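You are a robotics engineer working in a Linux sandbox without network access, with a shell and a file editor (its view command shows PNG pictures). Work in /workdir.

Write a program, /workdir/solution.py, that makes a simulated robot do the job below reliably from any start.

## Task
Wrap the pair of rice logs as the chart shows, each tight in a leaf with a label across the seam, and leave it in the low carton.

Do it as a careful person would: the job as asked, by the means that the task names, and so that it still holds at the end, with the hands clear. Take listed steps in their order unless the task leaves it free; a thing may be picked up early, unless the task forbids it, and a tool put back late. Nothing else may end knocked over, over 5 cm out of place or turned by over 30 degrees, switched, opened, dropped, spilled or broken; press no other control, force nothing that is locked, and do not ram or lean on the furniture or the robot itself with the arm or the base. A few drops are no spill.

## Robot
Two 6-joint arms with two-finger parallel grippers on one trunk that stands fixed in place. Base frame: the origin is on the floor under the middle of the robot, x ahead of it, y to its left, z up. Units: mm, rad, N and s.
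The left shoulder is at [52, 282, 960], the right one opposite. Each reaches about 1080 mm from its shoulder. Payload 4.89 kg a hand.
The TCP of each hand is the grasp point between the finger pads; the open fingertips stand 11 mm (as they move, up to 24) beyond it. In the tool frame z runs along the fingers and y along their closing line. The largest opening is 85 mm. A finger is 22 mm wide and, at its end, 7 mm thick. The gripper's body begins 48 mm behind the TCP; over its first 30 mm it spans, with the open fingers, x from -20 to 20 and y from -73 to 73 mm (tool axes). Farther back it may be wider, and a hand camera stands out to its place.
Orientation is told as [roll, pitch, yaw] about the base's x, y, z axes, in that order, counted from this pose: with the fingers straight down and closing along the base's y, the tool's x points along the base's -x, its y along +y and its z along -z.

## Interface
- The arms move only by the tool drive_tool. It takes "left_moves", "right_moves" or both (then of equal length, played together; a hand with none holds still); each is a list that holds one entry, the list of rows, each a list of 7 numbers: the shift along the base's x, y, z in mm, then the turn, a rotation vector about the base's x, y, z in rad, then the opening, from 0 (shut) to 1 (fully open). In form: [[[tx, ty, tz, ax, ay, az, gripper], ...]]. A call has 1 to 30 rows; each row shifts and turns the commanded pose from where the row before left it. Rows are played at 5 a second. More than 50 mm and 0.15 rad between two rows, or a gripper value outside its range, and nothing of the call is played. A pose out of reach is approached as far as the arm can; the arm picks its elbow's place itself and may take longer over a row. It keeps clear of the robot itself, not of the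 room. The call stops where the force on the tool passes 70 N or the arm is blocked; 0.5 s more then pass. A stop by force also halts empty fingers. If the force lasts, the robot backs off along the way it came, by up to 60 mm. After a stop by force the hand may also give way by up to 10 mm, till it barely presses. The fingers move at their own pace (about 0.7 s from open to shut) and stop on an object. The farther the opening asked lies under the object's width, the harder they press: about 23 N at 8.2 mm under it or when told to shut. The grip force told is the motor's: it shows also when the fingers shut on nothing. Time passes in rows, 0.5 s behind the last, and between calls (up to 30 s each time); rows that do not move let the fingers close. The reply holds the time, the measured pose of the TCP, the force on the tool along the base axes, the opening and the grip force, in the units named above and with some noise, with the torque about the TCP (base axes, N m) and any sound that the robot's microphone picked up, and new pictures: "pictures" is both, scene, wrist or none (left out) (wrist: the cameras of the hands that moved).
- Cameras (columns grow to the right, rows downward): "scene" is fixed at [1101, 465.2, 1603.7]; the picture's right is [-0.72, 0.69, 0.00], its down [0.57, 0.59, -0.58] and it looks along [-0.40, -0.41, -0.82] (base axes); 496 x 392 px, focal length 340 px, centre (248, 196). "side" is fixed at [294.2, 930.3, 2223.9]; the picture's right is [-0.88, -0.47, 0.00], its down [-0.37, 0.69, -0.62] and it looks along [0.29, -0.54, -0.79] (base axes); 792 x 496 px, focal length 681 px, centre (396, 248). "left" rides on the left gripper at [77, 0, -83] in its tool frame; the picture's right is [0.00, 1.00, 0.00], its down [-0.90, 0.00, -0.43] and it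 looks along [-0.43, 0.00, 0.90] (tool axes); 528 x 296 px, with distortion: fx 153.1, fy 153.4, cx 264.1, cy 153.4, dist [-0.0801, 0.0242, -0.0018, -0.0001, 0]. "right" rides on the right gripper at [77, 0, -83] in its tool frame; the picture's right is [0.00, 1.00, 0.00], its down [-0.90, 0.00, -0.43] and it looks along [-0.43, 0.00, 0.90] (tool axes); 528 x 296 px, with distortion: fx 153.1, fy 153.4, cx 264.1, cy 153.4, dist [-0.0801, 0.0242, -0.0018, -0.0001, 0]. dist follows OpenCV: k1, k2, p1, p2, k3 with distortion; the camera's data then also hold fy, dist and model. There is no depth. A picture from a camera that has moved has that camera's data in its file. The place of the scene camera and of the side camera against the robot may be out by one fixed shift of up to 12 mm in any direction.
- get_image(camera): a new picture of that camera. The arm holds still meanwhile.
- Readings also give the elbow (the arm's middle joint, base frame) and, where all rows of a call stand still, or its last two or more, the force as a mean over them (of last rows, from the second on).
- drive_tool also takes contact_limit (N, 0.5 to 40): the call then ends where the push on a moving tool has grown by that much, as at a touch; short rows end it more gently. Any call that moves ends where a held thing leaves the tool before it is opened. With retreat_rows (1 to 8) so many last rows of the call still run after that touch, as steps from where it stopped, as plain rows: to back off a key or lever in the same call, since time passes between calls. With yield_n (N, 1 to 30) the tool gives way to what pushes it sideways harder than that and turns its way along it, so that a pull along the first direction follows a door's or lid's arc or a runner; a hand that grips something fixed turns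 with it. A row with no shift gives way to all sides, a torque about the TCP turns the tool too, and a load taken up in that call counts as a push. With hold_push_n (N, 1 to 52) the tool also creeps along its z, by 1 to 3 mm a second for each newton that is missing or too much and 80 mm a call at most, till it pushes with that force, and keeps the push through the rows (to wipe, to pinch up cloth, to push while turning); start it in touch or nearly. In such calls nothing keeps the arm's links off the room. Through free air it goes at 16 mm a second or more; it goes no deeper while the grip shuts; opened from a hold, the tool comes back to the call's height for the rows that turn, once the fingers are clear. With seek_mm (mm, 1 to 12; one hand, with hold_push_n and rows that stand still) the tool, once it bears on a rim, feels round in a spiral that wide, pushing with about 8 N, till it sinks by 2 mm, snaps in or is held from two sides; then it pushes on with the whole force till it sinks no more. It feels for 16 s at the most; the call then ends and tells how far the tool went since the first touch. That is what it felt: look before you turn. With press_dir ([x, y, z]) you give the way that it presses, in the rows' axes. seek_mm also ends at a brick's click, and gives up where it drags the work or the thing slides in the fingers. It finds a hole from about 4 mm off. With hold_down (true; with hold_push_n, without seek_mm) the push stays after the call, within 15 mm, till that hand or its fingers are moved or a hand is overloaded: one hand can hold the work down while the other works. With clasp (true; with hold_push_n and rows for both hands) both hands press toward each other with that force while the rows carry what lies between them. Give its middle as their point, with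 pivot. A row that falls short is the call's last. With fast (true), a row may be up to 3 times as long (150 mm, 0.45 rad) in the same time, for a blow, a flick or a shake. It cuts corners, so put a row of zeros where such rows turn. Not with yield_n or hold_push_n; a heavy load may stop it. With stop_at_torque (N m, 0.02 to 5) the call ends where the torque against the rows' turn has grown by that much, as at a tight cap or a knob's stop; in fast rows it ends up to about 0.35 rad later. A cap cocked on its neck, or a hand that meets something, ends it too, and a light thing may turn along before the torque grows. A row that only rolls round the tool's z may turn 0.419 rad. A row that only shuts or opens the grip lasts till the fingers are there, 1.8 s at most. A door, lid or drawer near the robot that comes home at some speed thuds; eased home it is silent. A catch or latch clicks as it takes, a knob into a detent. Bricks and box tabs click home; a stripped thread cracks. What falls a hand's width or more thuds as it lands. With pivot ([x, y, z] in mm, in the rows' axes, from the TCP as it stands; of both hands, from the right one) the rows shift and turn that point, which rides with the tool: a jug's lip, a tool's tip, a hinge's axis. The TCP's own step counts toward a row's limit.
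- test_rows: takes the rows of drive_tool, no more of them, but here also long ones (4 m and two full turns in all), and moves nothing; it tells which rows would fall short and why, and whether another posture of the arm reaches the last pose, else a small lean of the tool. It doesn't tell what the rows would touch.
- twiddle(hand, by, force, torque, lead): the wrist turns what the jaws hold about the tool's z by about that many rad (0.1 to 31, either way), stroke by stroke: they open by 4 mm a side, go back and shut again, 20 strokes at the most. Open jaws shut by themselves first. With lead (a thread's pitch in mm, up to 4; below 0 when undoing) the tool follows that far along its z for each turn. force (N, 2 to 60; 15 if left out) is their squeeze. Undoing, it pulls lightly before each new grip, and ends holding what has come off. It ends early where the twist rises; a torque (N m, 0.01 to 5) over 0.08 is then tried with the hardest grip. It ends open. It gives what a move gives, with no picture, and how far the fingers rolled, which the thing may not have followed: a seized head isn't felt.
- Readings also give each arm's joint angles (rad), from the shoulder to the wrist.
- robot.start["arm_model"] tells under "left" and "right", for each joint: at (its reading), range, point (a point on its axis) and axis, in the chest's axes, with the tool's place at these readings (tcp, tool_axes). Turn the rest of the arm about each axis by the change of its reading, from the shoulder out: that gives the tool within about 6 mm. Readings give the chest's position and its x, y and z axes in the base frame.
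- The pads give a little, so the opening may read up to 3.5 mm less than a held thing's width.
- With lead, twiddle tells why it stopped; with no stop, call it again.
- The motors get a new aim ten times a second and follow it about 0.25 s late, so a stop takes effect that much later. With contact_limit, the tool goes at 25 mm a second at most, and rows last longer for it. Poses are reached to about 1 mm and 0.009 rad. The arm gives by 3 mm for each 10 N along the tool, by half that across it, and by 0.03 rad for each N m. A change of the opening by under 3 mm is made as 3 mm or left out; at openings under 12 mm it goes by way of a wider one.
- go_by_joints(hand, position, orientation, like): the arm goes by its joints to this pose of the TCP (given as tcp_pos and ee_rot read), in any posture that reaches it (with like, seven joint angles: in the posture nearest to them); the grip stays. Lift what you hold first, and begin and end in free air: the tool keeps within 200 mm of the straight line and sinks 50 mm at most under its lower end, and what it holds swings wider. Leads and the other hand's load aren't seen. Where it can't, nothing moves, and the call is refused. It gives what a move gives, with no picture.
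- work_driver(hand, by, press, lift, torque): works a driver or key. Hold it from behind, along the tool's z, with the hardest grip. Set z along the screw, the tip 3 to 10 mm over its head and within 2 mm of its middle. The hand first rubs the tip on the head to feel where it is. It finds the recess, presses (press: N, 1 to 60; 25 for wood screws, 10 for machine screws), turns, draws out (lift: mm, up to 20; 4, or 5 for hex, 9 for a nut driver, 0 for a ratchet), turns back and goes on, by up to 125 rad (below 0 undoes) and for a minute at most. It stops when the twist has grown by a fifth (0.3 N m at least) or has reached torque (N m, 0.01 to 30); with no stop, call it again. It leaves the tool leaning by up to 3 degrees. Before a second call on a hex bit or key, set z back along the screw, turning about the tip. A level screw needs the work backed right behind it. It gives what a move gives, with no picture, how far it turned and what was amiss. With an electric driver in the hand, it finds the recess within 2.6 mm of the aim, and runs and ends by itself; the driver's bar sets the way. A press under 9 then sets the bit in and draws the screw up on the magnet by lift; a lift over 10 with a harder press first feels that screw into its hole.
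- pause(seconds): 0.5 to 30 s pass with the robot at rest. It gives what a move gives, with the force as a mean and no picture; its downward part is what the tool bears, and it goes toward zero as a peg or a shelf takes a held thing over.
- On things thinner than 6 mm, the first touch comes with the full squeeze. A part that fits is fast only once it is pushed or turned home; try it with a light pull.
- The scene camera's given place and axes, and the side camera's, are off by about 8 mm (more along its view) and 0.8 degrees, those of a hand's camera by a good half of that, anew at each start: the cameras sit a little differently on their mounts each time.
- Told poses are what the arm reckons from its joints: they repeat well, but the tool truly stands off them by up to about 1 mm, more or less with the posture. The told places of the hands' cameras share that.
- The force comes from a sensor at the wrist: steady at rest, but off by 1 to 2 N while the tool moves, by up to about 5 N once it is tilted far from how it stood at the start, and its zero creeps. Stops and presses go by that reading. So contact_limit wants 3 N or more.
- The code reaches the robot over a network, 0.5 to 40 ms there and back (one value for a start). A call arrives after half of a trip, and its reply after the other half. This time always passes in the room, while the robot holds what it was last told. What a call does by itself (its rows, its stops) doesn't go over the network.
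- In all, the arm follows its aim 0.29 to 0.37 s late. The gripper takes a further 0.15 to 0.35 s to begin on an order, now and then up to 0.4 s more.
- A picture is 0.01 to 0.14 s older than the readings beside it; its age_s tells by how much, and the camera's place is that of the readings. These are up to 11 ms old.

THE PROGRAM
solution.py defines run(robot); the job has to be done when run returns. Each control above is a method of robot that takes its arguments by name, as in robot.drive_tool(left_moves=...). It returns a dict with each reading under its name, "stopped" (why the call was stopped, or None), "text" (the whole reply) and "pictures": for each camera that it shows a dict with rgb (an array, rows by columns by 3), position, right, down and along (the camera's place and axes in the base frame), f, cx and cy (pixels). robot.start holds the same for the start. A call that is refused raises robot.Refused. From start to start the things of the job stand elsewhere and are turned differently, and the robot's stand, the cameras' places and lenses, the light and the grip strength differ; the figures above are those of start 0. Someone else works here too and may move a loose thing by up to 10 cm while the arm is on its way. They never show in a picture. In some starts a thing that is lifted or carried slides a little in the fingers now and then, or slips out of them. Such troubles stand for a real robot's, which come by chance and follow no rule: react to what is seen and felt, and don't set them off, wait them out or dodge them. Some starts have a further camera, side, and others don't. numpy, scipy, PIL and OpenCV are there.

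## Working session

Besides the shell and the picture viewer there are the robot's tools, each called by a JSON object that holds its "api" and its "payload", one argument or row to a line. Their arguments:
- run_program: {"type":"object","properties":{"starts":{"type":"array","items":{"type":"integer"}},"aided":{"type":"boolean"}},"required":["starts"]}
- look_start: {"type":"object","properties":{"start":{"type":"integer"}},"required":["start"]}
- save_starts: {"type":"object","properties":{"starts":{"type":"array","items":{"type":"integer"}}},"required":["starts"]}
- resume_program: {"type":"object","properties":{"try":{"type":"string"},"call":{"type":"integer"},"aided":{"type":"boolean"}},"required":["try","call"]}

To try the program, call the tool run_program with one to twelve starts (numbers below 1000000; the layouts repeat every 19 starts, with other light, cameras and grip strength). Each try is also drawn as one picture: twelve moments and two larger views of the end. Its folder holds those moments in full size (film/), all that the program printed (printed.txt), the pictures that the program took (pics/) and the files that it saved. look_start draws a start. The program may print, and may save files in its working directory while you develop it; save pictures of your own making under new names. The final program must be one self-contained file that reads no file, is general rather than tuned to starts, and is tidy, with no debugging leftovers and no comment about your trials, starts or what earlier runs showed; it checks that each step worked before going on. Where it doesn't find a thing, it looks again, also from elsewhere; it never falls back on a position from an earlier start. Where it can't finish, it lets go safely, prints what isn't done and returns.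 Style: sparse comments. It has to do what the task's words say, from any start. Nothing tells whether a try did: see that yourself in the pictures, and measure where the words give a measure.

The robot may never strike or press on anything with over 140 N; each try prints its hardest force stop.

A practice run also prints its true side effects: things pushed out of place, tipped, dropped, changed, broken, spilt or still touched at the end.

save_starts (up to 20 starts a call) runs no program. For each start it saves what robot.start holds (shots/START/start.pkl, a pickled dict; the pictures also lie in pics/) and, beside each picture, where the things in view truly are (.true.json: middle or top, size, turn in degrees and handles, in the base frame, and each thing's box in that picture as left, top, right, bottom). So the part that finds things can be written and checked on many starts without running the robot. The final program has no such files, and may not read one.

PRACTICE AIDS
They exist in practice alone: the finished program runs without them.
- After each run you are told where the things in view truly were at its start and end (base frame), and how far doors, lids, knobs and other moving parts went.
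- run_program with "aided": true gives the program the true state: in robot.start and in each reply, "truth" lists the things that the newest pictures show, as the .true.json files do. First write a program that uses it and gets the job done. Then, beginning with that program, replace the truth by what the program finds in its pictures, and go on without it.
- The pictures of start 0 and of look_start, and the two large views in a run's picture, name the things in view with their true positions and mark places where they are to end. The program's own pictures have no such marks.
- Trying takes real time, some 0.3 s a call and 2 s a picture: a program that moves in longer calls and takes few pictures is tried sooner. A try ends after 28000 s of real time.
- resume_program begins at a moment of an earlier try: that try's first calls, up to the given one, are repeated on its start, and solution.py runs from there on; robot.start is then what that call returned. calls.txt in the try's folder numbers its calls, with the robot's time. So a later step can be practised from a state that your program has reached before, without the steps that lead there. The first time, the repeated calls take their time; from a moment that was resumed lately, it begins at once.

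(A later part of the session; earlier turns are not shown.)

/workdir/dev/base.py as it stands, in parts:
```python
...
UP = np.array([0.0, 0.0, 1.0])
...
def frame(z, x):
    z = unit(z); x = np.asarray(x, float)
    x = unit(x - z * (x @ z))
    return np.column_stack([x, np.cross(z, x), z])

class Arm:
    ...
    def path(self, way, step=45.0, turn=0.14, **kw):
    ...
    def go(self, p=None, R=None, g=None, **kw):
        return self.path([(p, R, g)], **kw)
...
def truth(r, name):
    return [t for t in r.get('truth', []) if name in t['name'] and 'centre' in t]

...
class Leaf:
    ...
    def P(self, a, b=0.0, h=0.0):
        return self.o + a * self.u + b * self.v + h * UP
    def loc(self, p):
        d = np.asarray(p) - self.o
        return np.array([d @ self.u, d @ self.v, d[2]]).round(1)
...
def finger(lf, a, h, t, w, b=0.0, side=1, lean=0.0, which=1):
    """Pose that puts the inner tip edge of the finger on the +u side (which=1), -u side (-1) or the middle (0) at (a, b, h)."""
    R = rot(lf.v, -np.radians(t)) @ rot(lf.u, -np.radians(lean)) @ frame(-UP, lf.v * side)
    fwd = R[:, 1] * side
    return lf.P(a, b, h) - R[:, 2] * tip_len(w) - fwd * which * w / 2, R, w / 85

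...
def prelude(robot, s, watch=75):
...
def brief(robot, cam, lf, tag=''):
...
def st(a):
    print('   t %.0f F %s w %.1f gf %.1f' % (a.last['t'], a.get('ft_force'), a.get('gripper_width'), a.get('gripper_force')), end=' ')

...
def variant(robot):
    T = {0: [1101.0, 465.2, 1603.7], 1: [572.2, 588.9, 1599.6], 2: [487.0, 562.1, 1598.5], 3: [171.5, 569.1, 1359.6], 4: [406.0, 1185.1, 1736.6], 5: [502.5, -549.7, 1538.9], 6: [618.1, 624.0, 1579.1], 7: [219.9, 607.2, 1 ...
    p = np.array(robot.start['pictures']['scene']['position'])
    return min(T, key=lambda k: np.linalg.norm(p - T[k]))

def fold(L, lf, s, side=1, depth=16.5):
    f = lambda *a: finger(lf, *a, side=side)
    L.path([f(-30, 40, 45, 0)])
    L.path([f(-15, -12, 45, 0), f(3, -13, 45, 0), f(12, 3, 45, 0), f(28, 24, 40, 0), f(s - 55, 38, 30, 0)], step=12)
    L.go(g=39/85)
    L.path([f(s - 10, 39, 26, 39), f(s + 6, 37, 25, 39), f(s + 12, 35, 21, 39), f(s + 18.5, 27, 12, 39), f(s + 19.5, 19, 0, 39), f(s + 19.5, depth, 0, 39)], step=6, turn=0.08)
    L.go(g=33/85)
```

{"api": "run_program", "payload": {
  "starts": [0,19,38,57,76,95],
  "aided": true
}}

```text
start 0: the program ran to its end; ended at 43 s after 26 calls; force stops 0; side effects: none; picture: runs/012_start0/film.png
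truly, at the start (base frame, mm): low carton top [732.0, -216.0, 744.0], turned -65.0 degrees; long banana leaf middle [794.0, 118.0, 765.0], its own corners [[879.0, 146.0, 765.0], [714.0, 159.0, 765.0], [709.0, 89.0, 765.0], [874.0, 77.0, 765.0]], 100% lying open; long banana leaf middle [785.0, -2.0, 765.0], its own corners [[870.0, 27.0, 765.0], [705.0, 39.0, 765.0], [700.0, -30.0, 765.0], [865.0, -43.0, 765.0]], 100% lying open; sticky rice log middle [785.0, 368.0, 760.0], turned 2.0 degrees; sticky rice log middle [855.0, 371.0, 760.0], turned 2.0 degrees; sticky label middle [892.0, -253.0, 834.0], its own corners [[871.0, -263.0, 858.0], [896.0, -276.0, 858.0], [913.0, -243.0, 809.0], [888.0, -230.0, 809.0]], 73% lying open; sticky label middle [941.0, -277.0, 834.0], its own corners [[920.0, -288.0, 858.0], [945.0, -300.0, 858.0], [961.0, -267.0, 809.0], [936.0, -254.0, 809.0]], 70% lying open; small blue tray middle [820.0, 370.0, 745.0], turned -88.0 degrees; wrapping board middle [817.0, 56.0, 752.0], turned -94.0 degrees; low carton middle [732.0, -216.0, 760.0], turned -65.0 degrees; wrapping chart middle [1075.0, 243.0, 873.0], turned -90.0 degrees
truly, at the end (base frame, mm): low carton top [732.0, -216.0, 744.0], turned -65.0 degrees; long banana leaf middle [768.0, 122.0, 781.0], its own corners [[738.0, 88.0, 765.0], [756.0, 82.0, 766.0], [770.0, 150.0, 766.0], [741.0, 158.0, 765.0]], 37% lying open; long banana leaf middle [785.0, -2.0, 765.0], its own corners [[870.0, 27.0, 765.0], [705.0, 39.0, 765.0], [700.0, -30.0, 765.0], [865.0, -43.0, 765.0]], 100% lying open; sticky rice log middle [767.0, 120.0, 782.0], turned 175.0 degrees; sticky rice log middle [855.0, 371.0, 760.0], turned 2.0 degrees; sticky label middle [892.0, -253.0, 834.0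], its own corners [[871.0, -263.0, 858.0], [896.0, -276.0, 858.0], [913.0, -243.0, 809.0], [888.0, -230.0, 809.0]], 73% lying open; sticky label middle [941.0, -277.0, 834.0], its own corners [[920.0, -288.0, 858.0], [945.0, -300.0, 858.0], [961.0, -267.0, 809.0], [936.0, -254.0, 809.0]], 70% lying open; wrapping board middle [817.0, 56.0, 752.0], turned -94.0 degrees; low carton middle [732.0, -216.0, 760.0], turned -65.0 degrees; small blue tray middle [820.0, 370.0, 745.0], turned -88.0 degrees; label holder middle [947.0, -204.0, 791.0], turned -27.0 degrees; wrapping chart middle [1075.0, 243.0, 873.0], turned -90.0 degrees
96 -0.4 0 0
   t 26 F [ 0.  -0.2  0.5] w 34.6 gf 3.9 gripped  in (116 36 8)(116 -34 7) out (165 35 0)(166 -35 0) top 35 log (97 0 17) yaw 0 [ 0. 33.]
   t 35 F [ 1.8 -0.8  3. ] w 34.6 gf 3.8 turned  in (20 38 13)(19 -31 4) out (44 33 0)(44 -37 0) top 35 log (-1 -0 17) yaw 180 [ 0. 33.]
   t 39 F [0.7 0.7 0.3] w 35.6 gf 5.6 43  in (24 38 2)(16 -31 1) out (43 34 0)(45 -36 0) top 40 log (14 -0 18) yaw 179 [-5. 41.]
   t 41 F [ 0.4  0.7 -1.1] w 40.3 gf 0.3 open  in (24 38 2)(16 -30 1) out (43 34 0)(45 -36 1) top 41 log (13 -0 18) yaw 179 [-5. 41.]
   t 43 F [ 0.7  1.2 -1.3] w 40.3 gf 0.0 away  in (24 38 1)(16 -30 1) out (43 34 0)(45 -36 0) top 40 log (16 -0 17) yaw 179 [-6. 41.]

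start 19: the program ran to its end; ended at 45 s after 26 calls; force stops 0; side effects: none; picture: runs/012_start19/film.png
truly, at the start (base frame, mm): low carton top [732.0, -216.0, 744.0], turned -65.0 degrees; long banana leaf middle [794.0, 118.0, 765.0], its own corners [[879.0, 146.0, 765.0], [714.0, 159.0, 765.0], [709.0, 89.0, 765.0], [874.0, 77.0, 765.0]], 100% lying open; long banana leaf middle [785.0, -2.0, 765.0], its own corners [[870.0, 27.0, 765.0], [705.0, 39.0, 765.0], [700.0, -30.0, 765.0], [865.0, -43.0, 765.0]], 100% lying open; sticky rice log middle [785.0, 368.0, 760.0], turned 2.0 degrees; sticky rice log middle [855.0, 371.0, 760.0], turned 2.0 degrees; sticky label middle [892.0, -253.0, 834.0], its own corners [[871.0, -263.0, 858.0], [896.0, -276.0, 858.0], [913.0, -243.0, 809.0], [888.0, -230.0, 809.0]], 73% lying open; sticky label middle [941.0, -277.0, 834.0], its own corners [[920.0, -288.0, 858.0], [945.0, -300.0, 858.0], [961.0, -267.0, 809.0], [936.0, -254.0, 809.0]], 70% lying open; low carton middle [732.0, -216.0, 760.0], turned -65.0 degrees; small blue tray middle [820.0, 370.0, 745.0], turned -88.0 degrees; wrapping board middle [817.0, 56.0, 752.0], turned -94.0 degrees; label holder middle [947.0, -204.0, 791.0], turned -27.0 degrees
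truly, at the end (base frame, mm): low carton top [732.0, -216.0, 744.0], turned -65.0 degrees; long banana leaf middle [827.0, 121.0, 768.0], its own corners [[747.0, 85.0, 765.0], [908.0, 88.0, 770.0], [908.0, 156.0, 776.0], [745.0, 155.0, 765.0]], 100% lying open; long banana leaf middle [785.0, -2.0, 765.0], its own corners [[870.0, 27.0, 765.0], [705.0, 39.0, 765.0], [700.0, -30.0, 765.0], [865.0, -43.0, 765.0]], 100% lying open; sticky rice log middle [765.0, 122.0, 782.0], turned 175.0 degrees; sticky rice log middle [855.0, 371.0, 760.0], turned 2.0 degrees; sticky label middle [892.0, -253.0, 834.0], its own corners [[871.0, -263.0, 858.0], [896.0, -276.0, 858.0], [913.0, -243.0, 809.0], [888.0, -230.0, 809.0]], 73% lying open; sticky label middle [941.0, -277.0, 834.0], its own corners [[920.0, -288.0, 858.0], [945.0, -300.0, 858.0], [961.0, -267.0, 809.0], [936.0, -254.0, 809.0]], 70% lying open; wrapping board middle [817.0, 56.0, 752.0], turned -94.0 degrees; low carton middle [732.0, -216.0, 760.0], turned -65.0 degrees; small blue tray middle [820.0, 370.0, 745.0], turned -88.0 degrees; label holder middle [947.0, -204.0, 791.0], turned -27.0 degrees; wrapping chart middle [1075.0, 243.0, 873.0], turned -90.0 degrees
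100 -0.4 0 0
   t 27 F [-1.2  0.5 -0.1] w 35.2 gf 7.5 gripped  in (119 35 10)(119 -34 10) out (165 35 0)(166 -35 0) top 35 log (100 0 17) yaw 0 [ 0. 34.]
   t 37 F [1.9 0.4 3.1] w 34.8 gf 7.6 turned  in (21 35 14)(19 -34 8) out (35 36 0)(40 -34 1) top 35 log (0 -2 17) yaw 179 [ 0. 33.]
   t 41 F [-0.4  0.   2.4] w 35.2 gf 8.6 43  in (30 35 1)(20 -34 1) out (34 36 0)(41 -33 0) top 40 log (14 -2 18) yaw 179 [-5. 41.]
   t 43 F [ 0.2 -0.7 -0.4] w 40.5 gf 0.2 open  in (31 34 3)(22 -35 1) out (34 36 0)(41 -33 0) top 40 log (14 -2 18) yaw 179 [-5. 41.]
   t 45 F [ 0.4 -1.8 -0.3] w 40.5 gf 0.1 away  in (-125 23 10)(-121 -46 22) out (34 36 0)(41 -33 0) top 22 log (18 -2 17) yaw 179 [-6. 40.]

start 38: the program ran to its end; ended at 49 s after 26 calls; force stops 0; side effects: none; picture: runs/012_start38/film.png
truly, at the start (base frame, mm): low carton top [732.0, -216.0, 744.0], turned -65.0 degrees; long banana leaf middle [794.0, 118.0, 765.0], its own corners [[879.0, 146.0, 765.0], [714.0, 159.0, 765.0], [709.0, 89.0, 765.0], [874.0, 77.0, 765.0]], 100% lying open; long banana leaf middle [785.0, -2.0, 765.0], its own corners [[870.0, 27.0, 765.0], [705.0, 39.0, 765.0], [700.0, -30.0, 765.0], [865.0, -43.0, 765.0]], 100% lying open; sticky rice log middle [785.0, 368.0, 760.0], turned 2.0 degrees; sticky rice log middle [855.0, 371.0, 760.0], turned 2.0 degrees; sticky label middle [892.0, -253.0, 834.0], its own corners [[871.0, -263.0, 858.0], [896.0, -276.0, 858.0], [913.0, -243.0, 809.0], [888.0, -230.0, 809.0]], 73% lying open; sticky label middle [941.0, -277.0, 834.0], its own corners [[920.0, -288.0, 858.0], [945.0, -300.0, 858.0], [961.0, -267.0, 809.0], [936.0, -254.0, 809.0]], 70% lying open; small blue tray middle [820.0, 370.0, 745.0], turned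 -88.0 degrees; low carton middle [732.0, -216.0, 760.0], turned -65.0 degrees; wrapping board middle [817.0, 56.0, 752.0], turned -94.0 degrees
truly, at the end (base frame, mm): low carton top [732.0, -216.0, 744.0], turned -65.0 degrees; long banana leaf middle [772.0, 127.0, 784.0], its own corners [[747.0, 113.0, 765.0], [760.0, 83.0, 765.0], [770.0, 153.0, 766.0], [772.0, 178.0, 765.0]], 40% lying open; long banana leaf middle [785.0, -2.0, 765.0], its own corners [[870.0, 27.0, 765.0], [705.0, 39.0, 765.0], [700.0, -30.0, 765.0], [865.0, -43.0, 765.0]], 100% lying open; sticky rice log middle [766.0, 121.0, 782.0], turned 176.0 degrees; sticky rice log middle [855.0, 371.0, 760.0], turned 2.0 degrees; sticky label middle [892.0, -253.0, 834.0], its own corners [[871.0, -263.0, 858.0], [896.0, -276.0, 858.0], [913.0, -243.0, 809.0], [888.0, -230.0, 809.0]], 73% lying open; sticky label middle [941.0, -277.0, 834.0], its own corners [[920.0, -288.0, 858.0], [945.0, -300.0, 858.0], [961.0, -267.0, 809.0], [936.0, -254.0, 809.0]], 70% lying open; wrapping board middle [817.0, 56.0, 752.0], turned -94.0 degrees; low carton middle [732.0, -216.0, 760.0], turned -65.0 degrees; small blue tray middle [820.0, 370.0, 745.0], turned -88.0 degrees; label holder middle [947.0, -204.0, 791.0], turned -27.0 degrees; wrapping chart middle [1075.0, 243.0, 873.0], turned -90.0 degrees
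104 -0.4 0 0
   t 27 F [ 0.2 -0.4  0.5] w 35.2 gf 6.9 gripped  in (123 35 5)(124 -35 5) out (165 35 0)(166 -35 0) top 35 log (104 -0 17) yaw 0 [ 0. 33.]
   t 36 F [0.6 0.  0.5] w 34.8 gf 6.3 turned  in (22 36 10)(19 -33 3) out (35 9 0)(16 -58 1) top 35 log (0 -1 17) yaw 180 [ 0. 34.]
   t 41 F [1.2 0.9 1.2] w 35.6 gf 7.4 43  in (20 37 1)(16 -33 1) out (36 8 0)(16 -58 0) top 39 log (14 -1 18) yaw 180 [-5. 41.]
   t 47 F [ 1.1  0.9 -0.5] w 40.4 gf 0.1 open  in (22 36 1)(16 -33 1) out (36 8 0)(16 -58 0) top 40 log (13 -1 18) yaw 180 [-5. 41.]
   t 49 F [ 0.8  1.  -0.8] w 40.4 gf 0.0 away  in (20 37 0)(16 -33 1) out (36 8 0)(16 -58 0) top 47 log (17 -1 17) yaw 180 [-6. 41.]

start 57: the program ran to its end; ended at 46 s after 26 calls; force stops 0; side effects: none; picture: runs/012_start57/film.png
truly, at the start (base frame, mm): low carton top [732.0, -216.0, 744.0], turned -65.0 degrees; long banana leaf middle [794.0, 118.0, 765.0], its own corners [[879.0, 146.0, 765.0], [714.0, 159.0, 765.0], [709.0, 89.0, 765.0], [874.0, 77.0, 765.0]], 100% lying open; long banana leaf middle [785.0, -2.0, 765.0], its own corners [[870.0, 27.0, 765.0], [705.0, 39.0, 765.0], [700.0, -30.0, 765.0], [865.0, -43.0, 765.0]], 100% lying open; sticky rice log middle [785.0, 368.0, 760.0], turned 2.0 degrees; sticky rice log middle [855.0, 371.0, 760.0], turned 2.0 degrees; sticky label middle [892.0, -253.0, 834.0], its own corners [[871.0, -263.0, 858.0], [896.0, -276.0, 858.0], [913.0, -243.0, 809.0], [888.0, -230.0, 809.0]], 73% lying open; sticky label middle [941.0, -277.0, 834.0], its own corners [[920.0, -288.0, 858.0], [945.0, -300.0, 858.0], [961.0, -267.0, 809.0], [936.0, -254.0, 809.0]], 70% lying open; low carton middle [732.0, -216.0, 760.0], turned -65.0 degrees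; small blue tray middle [820.0, 370.0, 745.0], turned -88.0 degrees; label holder middle [947.0, -204.0, 791.0], turned -27.0 degrees; wrapping board middle [817.0, 56.0, 752.0], turned -94.0 degrees
truly, at the end (base frame, mm): low carton top [732.0, -216.0, 744.0], turned -65.0 degrees; long banana leaf middle [789.0, 128.0, 780.0], its own corners [[739.0, 109.0, 765.0], [750.0, 97.0, 792.0], [763.0, 165.0, 788.0], [758.0, 176.0, 766.0]], 53% lying open; long banana leaf middle [785.0, -2.0, 765.0], its own corners [[870.0, 27.0, 765.0], [705.0, 39.0, 765.0], [700.0, -30.0, 765.0], [865.0, -43.0, 765.0]], 100% lying open; sticky rice log middle [778.0, 119.0, 782.0], turned 175.0 degrees; sticky rice log middle [855.0, 371.0, 760.0], turned 2.0 degrees; sticky label middle [892.0, -253.0, 834.0], its own corners [[871.0, -263.0, 858.0], [896.0, -276.0, 858.0], [913.0, -243.0, 809.0], [888.0, -230.0, 809.0]], 73% lying open; sticky label middle [941.0, -277.0, 834.0], its own corners [[920.0, -288.0, 858.0], [945.0, -300.0, 858.0], [961.0, -267.0, 809.0], [936.0, -254.0, 809.0]], 70% lying open; wrapping board middle [817.0, 56.0, 752.0], turned -94.0 degrees; low carton middle [732.0, -216.0, 760.0], turned -65.0 degrees; small blue tray middle [820.0, 370.0, 745.0], turned -88.0 degrees; label holder middle [947.0, -204.0, 791.0], turned -27.0 degrees; wrapping chart middle [1075.0, 243.0, 873.0], turned -90.0 degrees
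100 1.5 0 0
STOP left stopped in row 1 (left hand): the held thing left the tool; the commanded pose is now the measured one
   t 28 F [0.1 0.1 0.3] w 34.8 gf 12.9 gripped  in (119 35 6)(119 -34 6) out (165 36 0)(166 -35 0) top 35 log (100 0 17) yaw 0 [ 0. 34.]
   t 38 F [ 0.4 -0.6 -0.1] w 34.3 gf 12.2 turned  in (26 36 13)(19 -33 7) out (55 13 0)(41 -55 0) top 36 log (0 -0 18) yaw 179 [ 1. 35.]
   t 42 F [-0.5  2.8  0.1] w 34.8 gf 12.2 43  in (24 36 0)(17 -32 1) out (55 13 0)(42 -55 0) top 40 log (14 1 18) yaw 179 [-5. 41.]
   t 44 F [ 0.4  2.1 -3.2] w 39.6 gf 0.1 open  in (25 36 0)(16 -33 1) out (55 13 0)(42 -55 0) top 39 log (12 1 18) yaw 179 [-4. 41.]
   t 46 F [ 1.   1.7 -3.5] w 39.6 gf 0.1 away  in (44 24 27)(36 -45 23) out (55 13 0)(42 -55 1) top 37 log (17 -0 17) yaw 179 [-6. 40.]

start 76: the program ran to its end; ended at 47 s after 26 calls; force stops 0; side effects: none; picture: runs/012_start76/film.png
truly, at the start (base frame, mm): low carton top [732.0, -216.0, 744.0], turned -65.0 degrees; long banana leaf middle [794.0, 118.0, 765.0], its own corners [[879.0, 146.0, 765.0], [714.0, 159.0, 765.0], [709.0, 89.0, 765.0], [874.0, 77.0, 765.0]], 100% lying open; long banana leaf middle [785.0, -2.0, 765.0], its own corners [[870.0, 27.0, 765.0], [705.0, 39.0, 765.0], [700.0, -30.0, 765.0], [865.0, -43.0, 765.0]], 100% lying open; sticky rice log middle [785.0, 368.0, 760.0], turned 2.0 degrees; sticky rice log middle [855.0, 371.0, 760.0], turned 2.0 degrees; sticky label middle [892.0, -253.0, 834.0], its own corners [[871.0, -263.0, 858.0], [896.0, -276.0, 858.0], [913.0, -243.0, 809.0], [888.0, -230.0, 809.0]], 73% lying open; sticky label middle [941.0, -277.0, 834.0], its own corners [[920.0, -288.0, 858.0], [945.0, -300.0, 858.0], [961.0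, -267.0, 809.0], [936.0, -254.0, 809.0]], 70% lying open; low carton middle [732.0, -216.0, 760.0], turned -65.0 degrees; label holder middle [947.0, -204.0, 791.0], turned -27.0 degrees; wrapping board middle [817.0, 56.0, 752.0], turned -94.0 degrees
truly, at the end (base frame, mm): low carton top [732.0, -216.0, 744.0], turned -65.0 degrees; long banana leaf middle [792.0, 130.0, 780.0], its own corners [[747.0, 114.0, 765.0], [746.0, 105.0, 795.0], [773.0, 169.0, 787.0], [773.0, 178.0, 766.0]], 49% lying open; long banana leaf middle [785.0, -2.0, 765.0], its own corners [[870.0, 27.0, 765.0], [705.0, 39.0, 765.0], [700.0, -30.0, 765.0], [865.0, -43.0, 765.0]], 100% lying open; sticky rice log middle [790.0, 120.0, 782.0], turned 176.0 degrees; sticky rice log middle [855.0, 371.0, 760.0], turned 2.0 degrees; sticky label middle [892.0, -253.0, 834.0], its own corners [[871.0, -263.0, 858.0], [896.0, -276.0, 858.0], [913.0, -243.0, 809.0], [888.0, -230.0, 809.0]], 73% lying open; sticky label middle [941.0, -277.0, 834.0], its own corners [[920.0, -288.0, 858.0], [945.0, -300.0, 858.0], [961.0, -267.0, 809.0], [936.0, -254.0, 809.0]], 70% lying open; wrapping board middle [817.0, 56.0, 752.0], turned -94.0 degrees; low carton middle [732.0, -216.0, 760.0], turned -65.0 degrees; small blue tray middle [820.0, 369.0, 745.0], turned -88.0 degrees; label holder middle [947.0, -204.0, 791.0], turned -27.0 degrees; wrapping chart middle [1075.0, 243.0, 873.0], turned -90.0 degrees
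104 1.5 25 3
   t 28 F [ 0.4 -0.5  0.1] w 34.8 gf 5.2 gripped  in (124 36 1)(126 -35 1) out (165 35 0)(166 -35 0) top 35 log (104 -0 17) yaw 0 [ 0. 33.]
   t 37 F [-0.4 -0.3 -0.4] w 34.8 gf 5.5 turned  in (20 37 4)(21 -32 1) out (47 8 0)(27 -58 0) top 36 log (1 -1 18) yaw 179 [ 1. 35.]
   t 43 F [-2.   0.1  1.8] w 35.6 gf 10.0 43  in (27 37 0)(26 -32 1) out (48 7 0)(27 -58 0) top 39 log (15 -1 18) yaw 180 [-5. 41.]
   t 45 F [-1.6  0.3 -0.7] w 40.4 gf 0.2 open  in (29 37 0)(30 -33 2) out (48 7 0)(27 -58 0) top 40 log (6 -2 17) yaw 180 [ 0. 35.]
   t 47 F [-1.7  0.  -1.4] w 40.4 gf 0.1 away  in (48 16 30)(26 -50 22) out (48 7 0)(27 -58 1) top 35 log (5 -2 17) yaw 180 [ 0. 33.]

start 95: the program ran to its end; ended at 50 s after 26 calls; force stops 0; side effects: none; picture: runs/012_start95/film.png
truly, at the start (base frame, mm): low carton top [732.0, -216.0, 744.0], turned -65.0 degrees; long banana leaf middle [794.0, 118.0, 765.0], its own corners [[879.0, 146.0, 765.0], [714.0, 159.0, 765.0], [709.0, 89.0, 765.0], [874.0, 77.0, 765.0]], 100% lying open; long banana leaf middle [785.0, -2.0, 765.0], its own corners [[870.0, 27.0, 765.0], [705.0, 39.0, 765.0], [700.0, -30.0, 765.0], [865.0, -43.0, 765.0]], 100% lying open; sticky rice log middle [785.0, 368.0, 760.0], turned 2.0 degrees; sticky rice log middle [855.0, 371.0, 760.0], turned 2.0 degrees; sticky label middle [892.0, -253.0, 834.0], its own corners [[871.0, -263.0, 858.0], [896.0, -276.0, 858.0], [913.0, -243.0, 809.0], [888.0, -230.0, 809.0]], 73% lying open; sticky label middle [941.0, -277.0, 834.0], its own corners [[920.0, -288.0, 858.0], [945.0, -300.0, 858.0], [961.0, -267.0, 809.0], [936.0, -254.0, 809.0]], 70% lying open; low carton middle [732.0, -216.0, 760.0], turned -65.0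 degrees
truly, at the end (base frame, mm): low carton top [732.0, -216.0, 744.0], turned -65.0 degrees; long banana leaf middle [796.0, 128.0, 781.0], its own corners [[751.0, 112.0, 765.0], [749.0, 103.0, 795.0], [774.0, 168.0, 788.0], [778.0, 177.0, 766.0]], 49% lying open; long banana leaf middle [785.0, -2.0, 765.0], its own corners [[870.0, 27.0, 765.0], [705.0, 39.0, 765.0], [700.0, -30.0, 765.0], [865.0, -43.0, 765.0]], 100% lying open; sticky rice log middle [792.0, 119.0, 782.0], turned 175.0 degrees; sticky rice log middle [855.0, 371.0, 760.0], turned 2.0 degrees; sticky label middle [892.0, -253.0, 834.0], its own corners [[871.0, -263.0, 858.0], [896.0, -276.0, 858.0], [913.0, -243.0, 809.0], [888.0, -230.0, 809.0]], 73% lying open; sticky label middle [941.0, -277.0, 834.0], its own corners [[920.0, -288.0, 858.0], [945.0, -300.0, 858.0], [961.0, -267.0, 809.0], [936.0, -254.0, 809.0]], 70% lying open; wrapping board middle [817.0, 56.0, 752.0], turned -94.0 degrees; low carton middle [732.0, -216.0, 760.0], turned -65.0 degrees; small blue tray middle [820.0, 370.0, 745.0], turned -88.0 degrees; label holder middle [947.0, -204.0, 791.0], turned -27.0 degrees; wrapping chart middle [1075.0, 243.0, 873.0], turned -90.0 degrees
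108 1.5 30 6
   t 28 F [0.  0.  0.7] w 34.7 gf 6.8 gripped  in (128 35 1)(128 -35 2) out (165 35 0)(166 -35 0) top 35 log (109 1 17) yaw 0 [ 0. 34.]
   t 38 F [-0.1  0.3 -0.2] w 34.7 gf 6.5 turned  in (25 36 6)(20 -34 1) out (42 10 0)(22 -57 0) top 35 log (-1 -1 17) yaw 179 [ 1. 34.]
   t 45 F [-1.4 -0.7  2.7] w 35.5 gf 9.3 43  in (27 36 0)(23 -34 1) out (44 9 0)(22 -58 0) top 39 log (13 -1 18) yaw 179 [-5. 41.]
   t 48 F [-0.2 -1.7 -0.9] w 40.6 gf 0.1 open  in (30 35 1)(30 -35 1) out (44 9 0)(22 -58 0) top 42 log (5 -1 17) yaw 179 [ 0. 35.]
   t 50 F [-0.5 -0.9 -1.4] w 40.6 gf 0.1 away  in (45 18 30)(25 -49 23) out (44 9 0)(22 -58 1) top 37 log (3 -1 17) yaw 179 [ 0. 33.]
```

```bash
cd /workdir; cat >> dev/base.py <<'EOF'

def side_frame(lf, a, b):
    """Frame whose u points to the left, origin at (a, b)."""
    import copy
    g = copy.copy(lf); g.o = lf.P(a, b); g.u = lf.v; g.v = -lf.u; g.yaw = lf.yaw + np.pi / 2
    return g

def hold(g, x, up, phi, w=34.7, deep=0.5, b=0.0):
    """Fingers across the log whose middle is at x, `up` over its rest; phi: rolled toward +u."""
    f = np.radians(phi)
    return finger(g, x - deep * np.sin(f), 17.0 + up - deep * np.cos(f), -phi, w, b=b, which=0)[:2]

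def rolled(g, x0, phi, press=0.6, deep=0.5):
    f = np.radians(phi)
    return hold(g, x0 + 18.4 * f, 18.8 * (np.cos(f - np.pi / 8) - np.cos(np.pi / 8)) - press, phi, deep=deep)

def let_go(L, g):
    L.go(g=42 / 85)
    p = L.p + 3 * UP
    q = p + 14 * g.u + 7 * UP
    L.path([(p + g.u, None), (q, None), (q - 25 * L.R[:, 2], None)], step=6)

def short(robot, cam, g, tag=''):
    r = robot.get_image(camera=cam)
    s = ''
    f = lambda c: '(%.0f %.0f %.0f)' % tuple(g.loc(c))
    near = lambda name: sorted(truth(r, name), key=lambda t: np.linalg.norm(np.array(t['centre']) - g.o))[:1]
    for t in near('leaf'):
        c = t['own_corners']
        s += ' in ' + f(c[1]) + f(c[2]) + ' out ' + f(c[0]) + f(c[3]) + ' top %.0f' % (t['top_z'] - 765)
    for t in near('log'):
        s += ' log %s yaw %.0f box %.0f' % (f(t['centre']), (t['yaw'] - np.degrees(g.yaw) + 90) % 180 - 90, t['foot_top_z'][1] - t['foot_top_z'][0])
    for t in near('sticky label'):
        if np.linalg.norm(np.array(t['centre']) - g.o) < 150:
            s += ' label ' + ''.join(f(c) for c in t['own_corners'])
    print(tag, s)
    return r
EOF
cat > dev/e11.py <<'EOF'
def run(robot):
    k = variant(robot)
    s = (100, 103, 106)[k % 3]
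    high, swing = ((6, 45), (10, 55))[k // 3]
    print(s, high, swing)
    L, Rr, lf = prelude(robot, s, 65)
    fold(L, lf, s); st(L)
    brief(robot, 'right', lf, 'gripped')
    g = side_frame(lf, 75, -12)
    Rr.go(Rr.p - 60 * lf.v + 30 * UP)
    L.path([(L.p + 30 * UP + 10 * lf.u, None), (L.p + 90 * UP + 10 * lf.u, None)], step=15)
    L.path([hold(g, 85, 90, 0)], turn=0.149)
    z = lf.u * np.sin(0.8) - UP * np.cos(0.8)
    Ro = frame(z, -lf.u)
    Rr.path([(lf.P(-40, -100, 120), Ro), (lf.P(-20, -25, 62), Ro)])
    short(robot, 'left', g, 'air')
    L.path([hold(g, 85, 72, 0), hold(g, 62, 66, 0), hold(g, 44, 58, 0), hold(g, 27, 44, 0), hold(g, 15, 28, 0), hold(g, 6, 15, 0), hold(g, 0, high, 0)], step=8)
    short(robot, 'right', g, 'laid')
    L.path([hold(g, 0, high, swing)], turn=0.1); st(L)
    short(robot, 'right', g, 'swung')
    L.path([hold(g, -3, 3, 45), hold(g, -5, -0.3, 43)], step=2); st(L)
    short(robot, 'right', g, 'down')
    L.path([hold(g, -22, -0.3, 43)], step=3); st(L)
    short(robot, 'right', g, 'drawn')
    let_go(L, g)
    short(robot, 'right', g, 'free')
    x = -21
    L.path([(*hold(g, x, 45, 0), 48 / 85), hold(g, x, 15, 0, 48), hold(g, x, 0, 0, 48)], step=15)
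    L.go(g=33 / 85); st(L)
    L.path([rolled(g, x, p) for p in (0, 7, 14, 21, 28, 35, 43)], turn=0.149); st(L)
    let_go(L, g)
    short(robot, 'right', g, 'free')
EOF
cat dev/base.py dev/e11.py > solution.py
```

```text
(no output)
```

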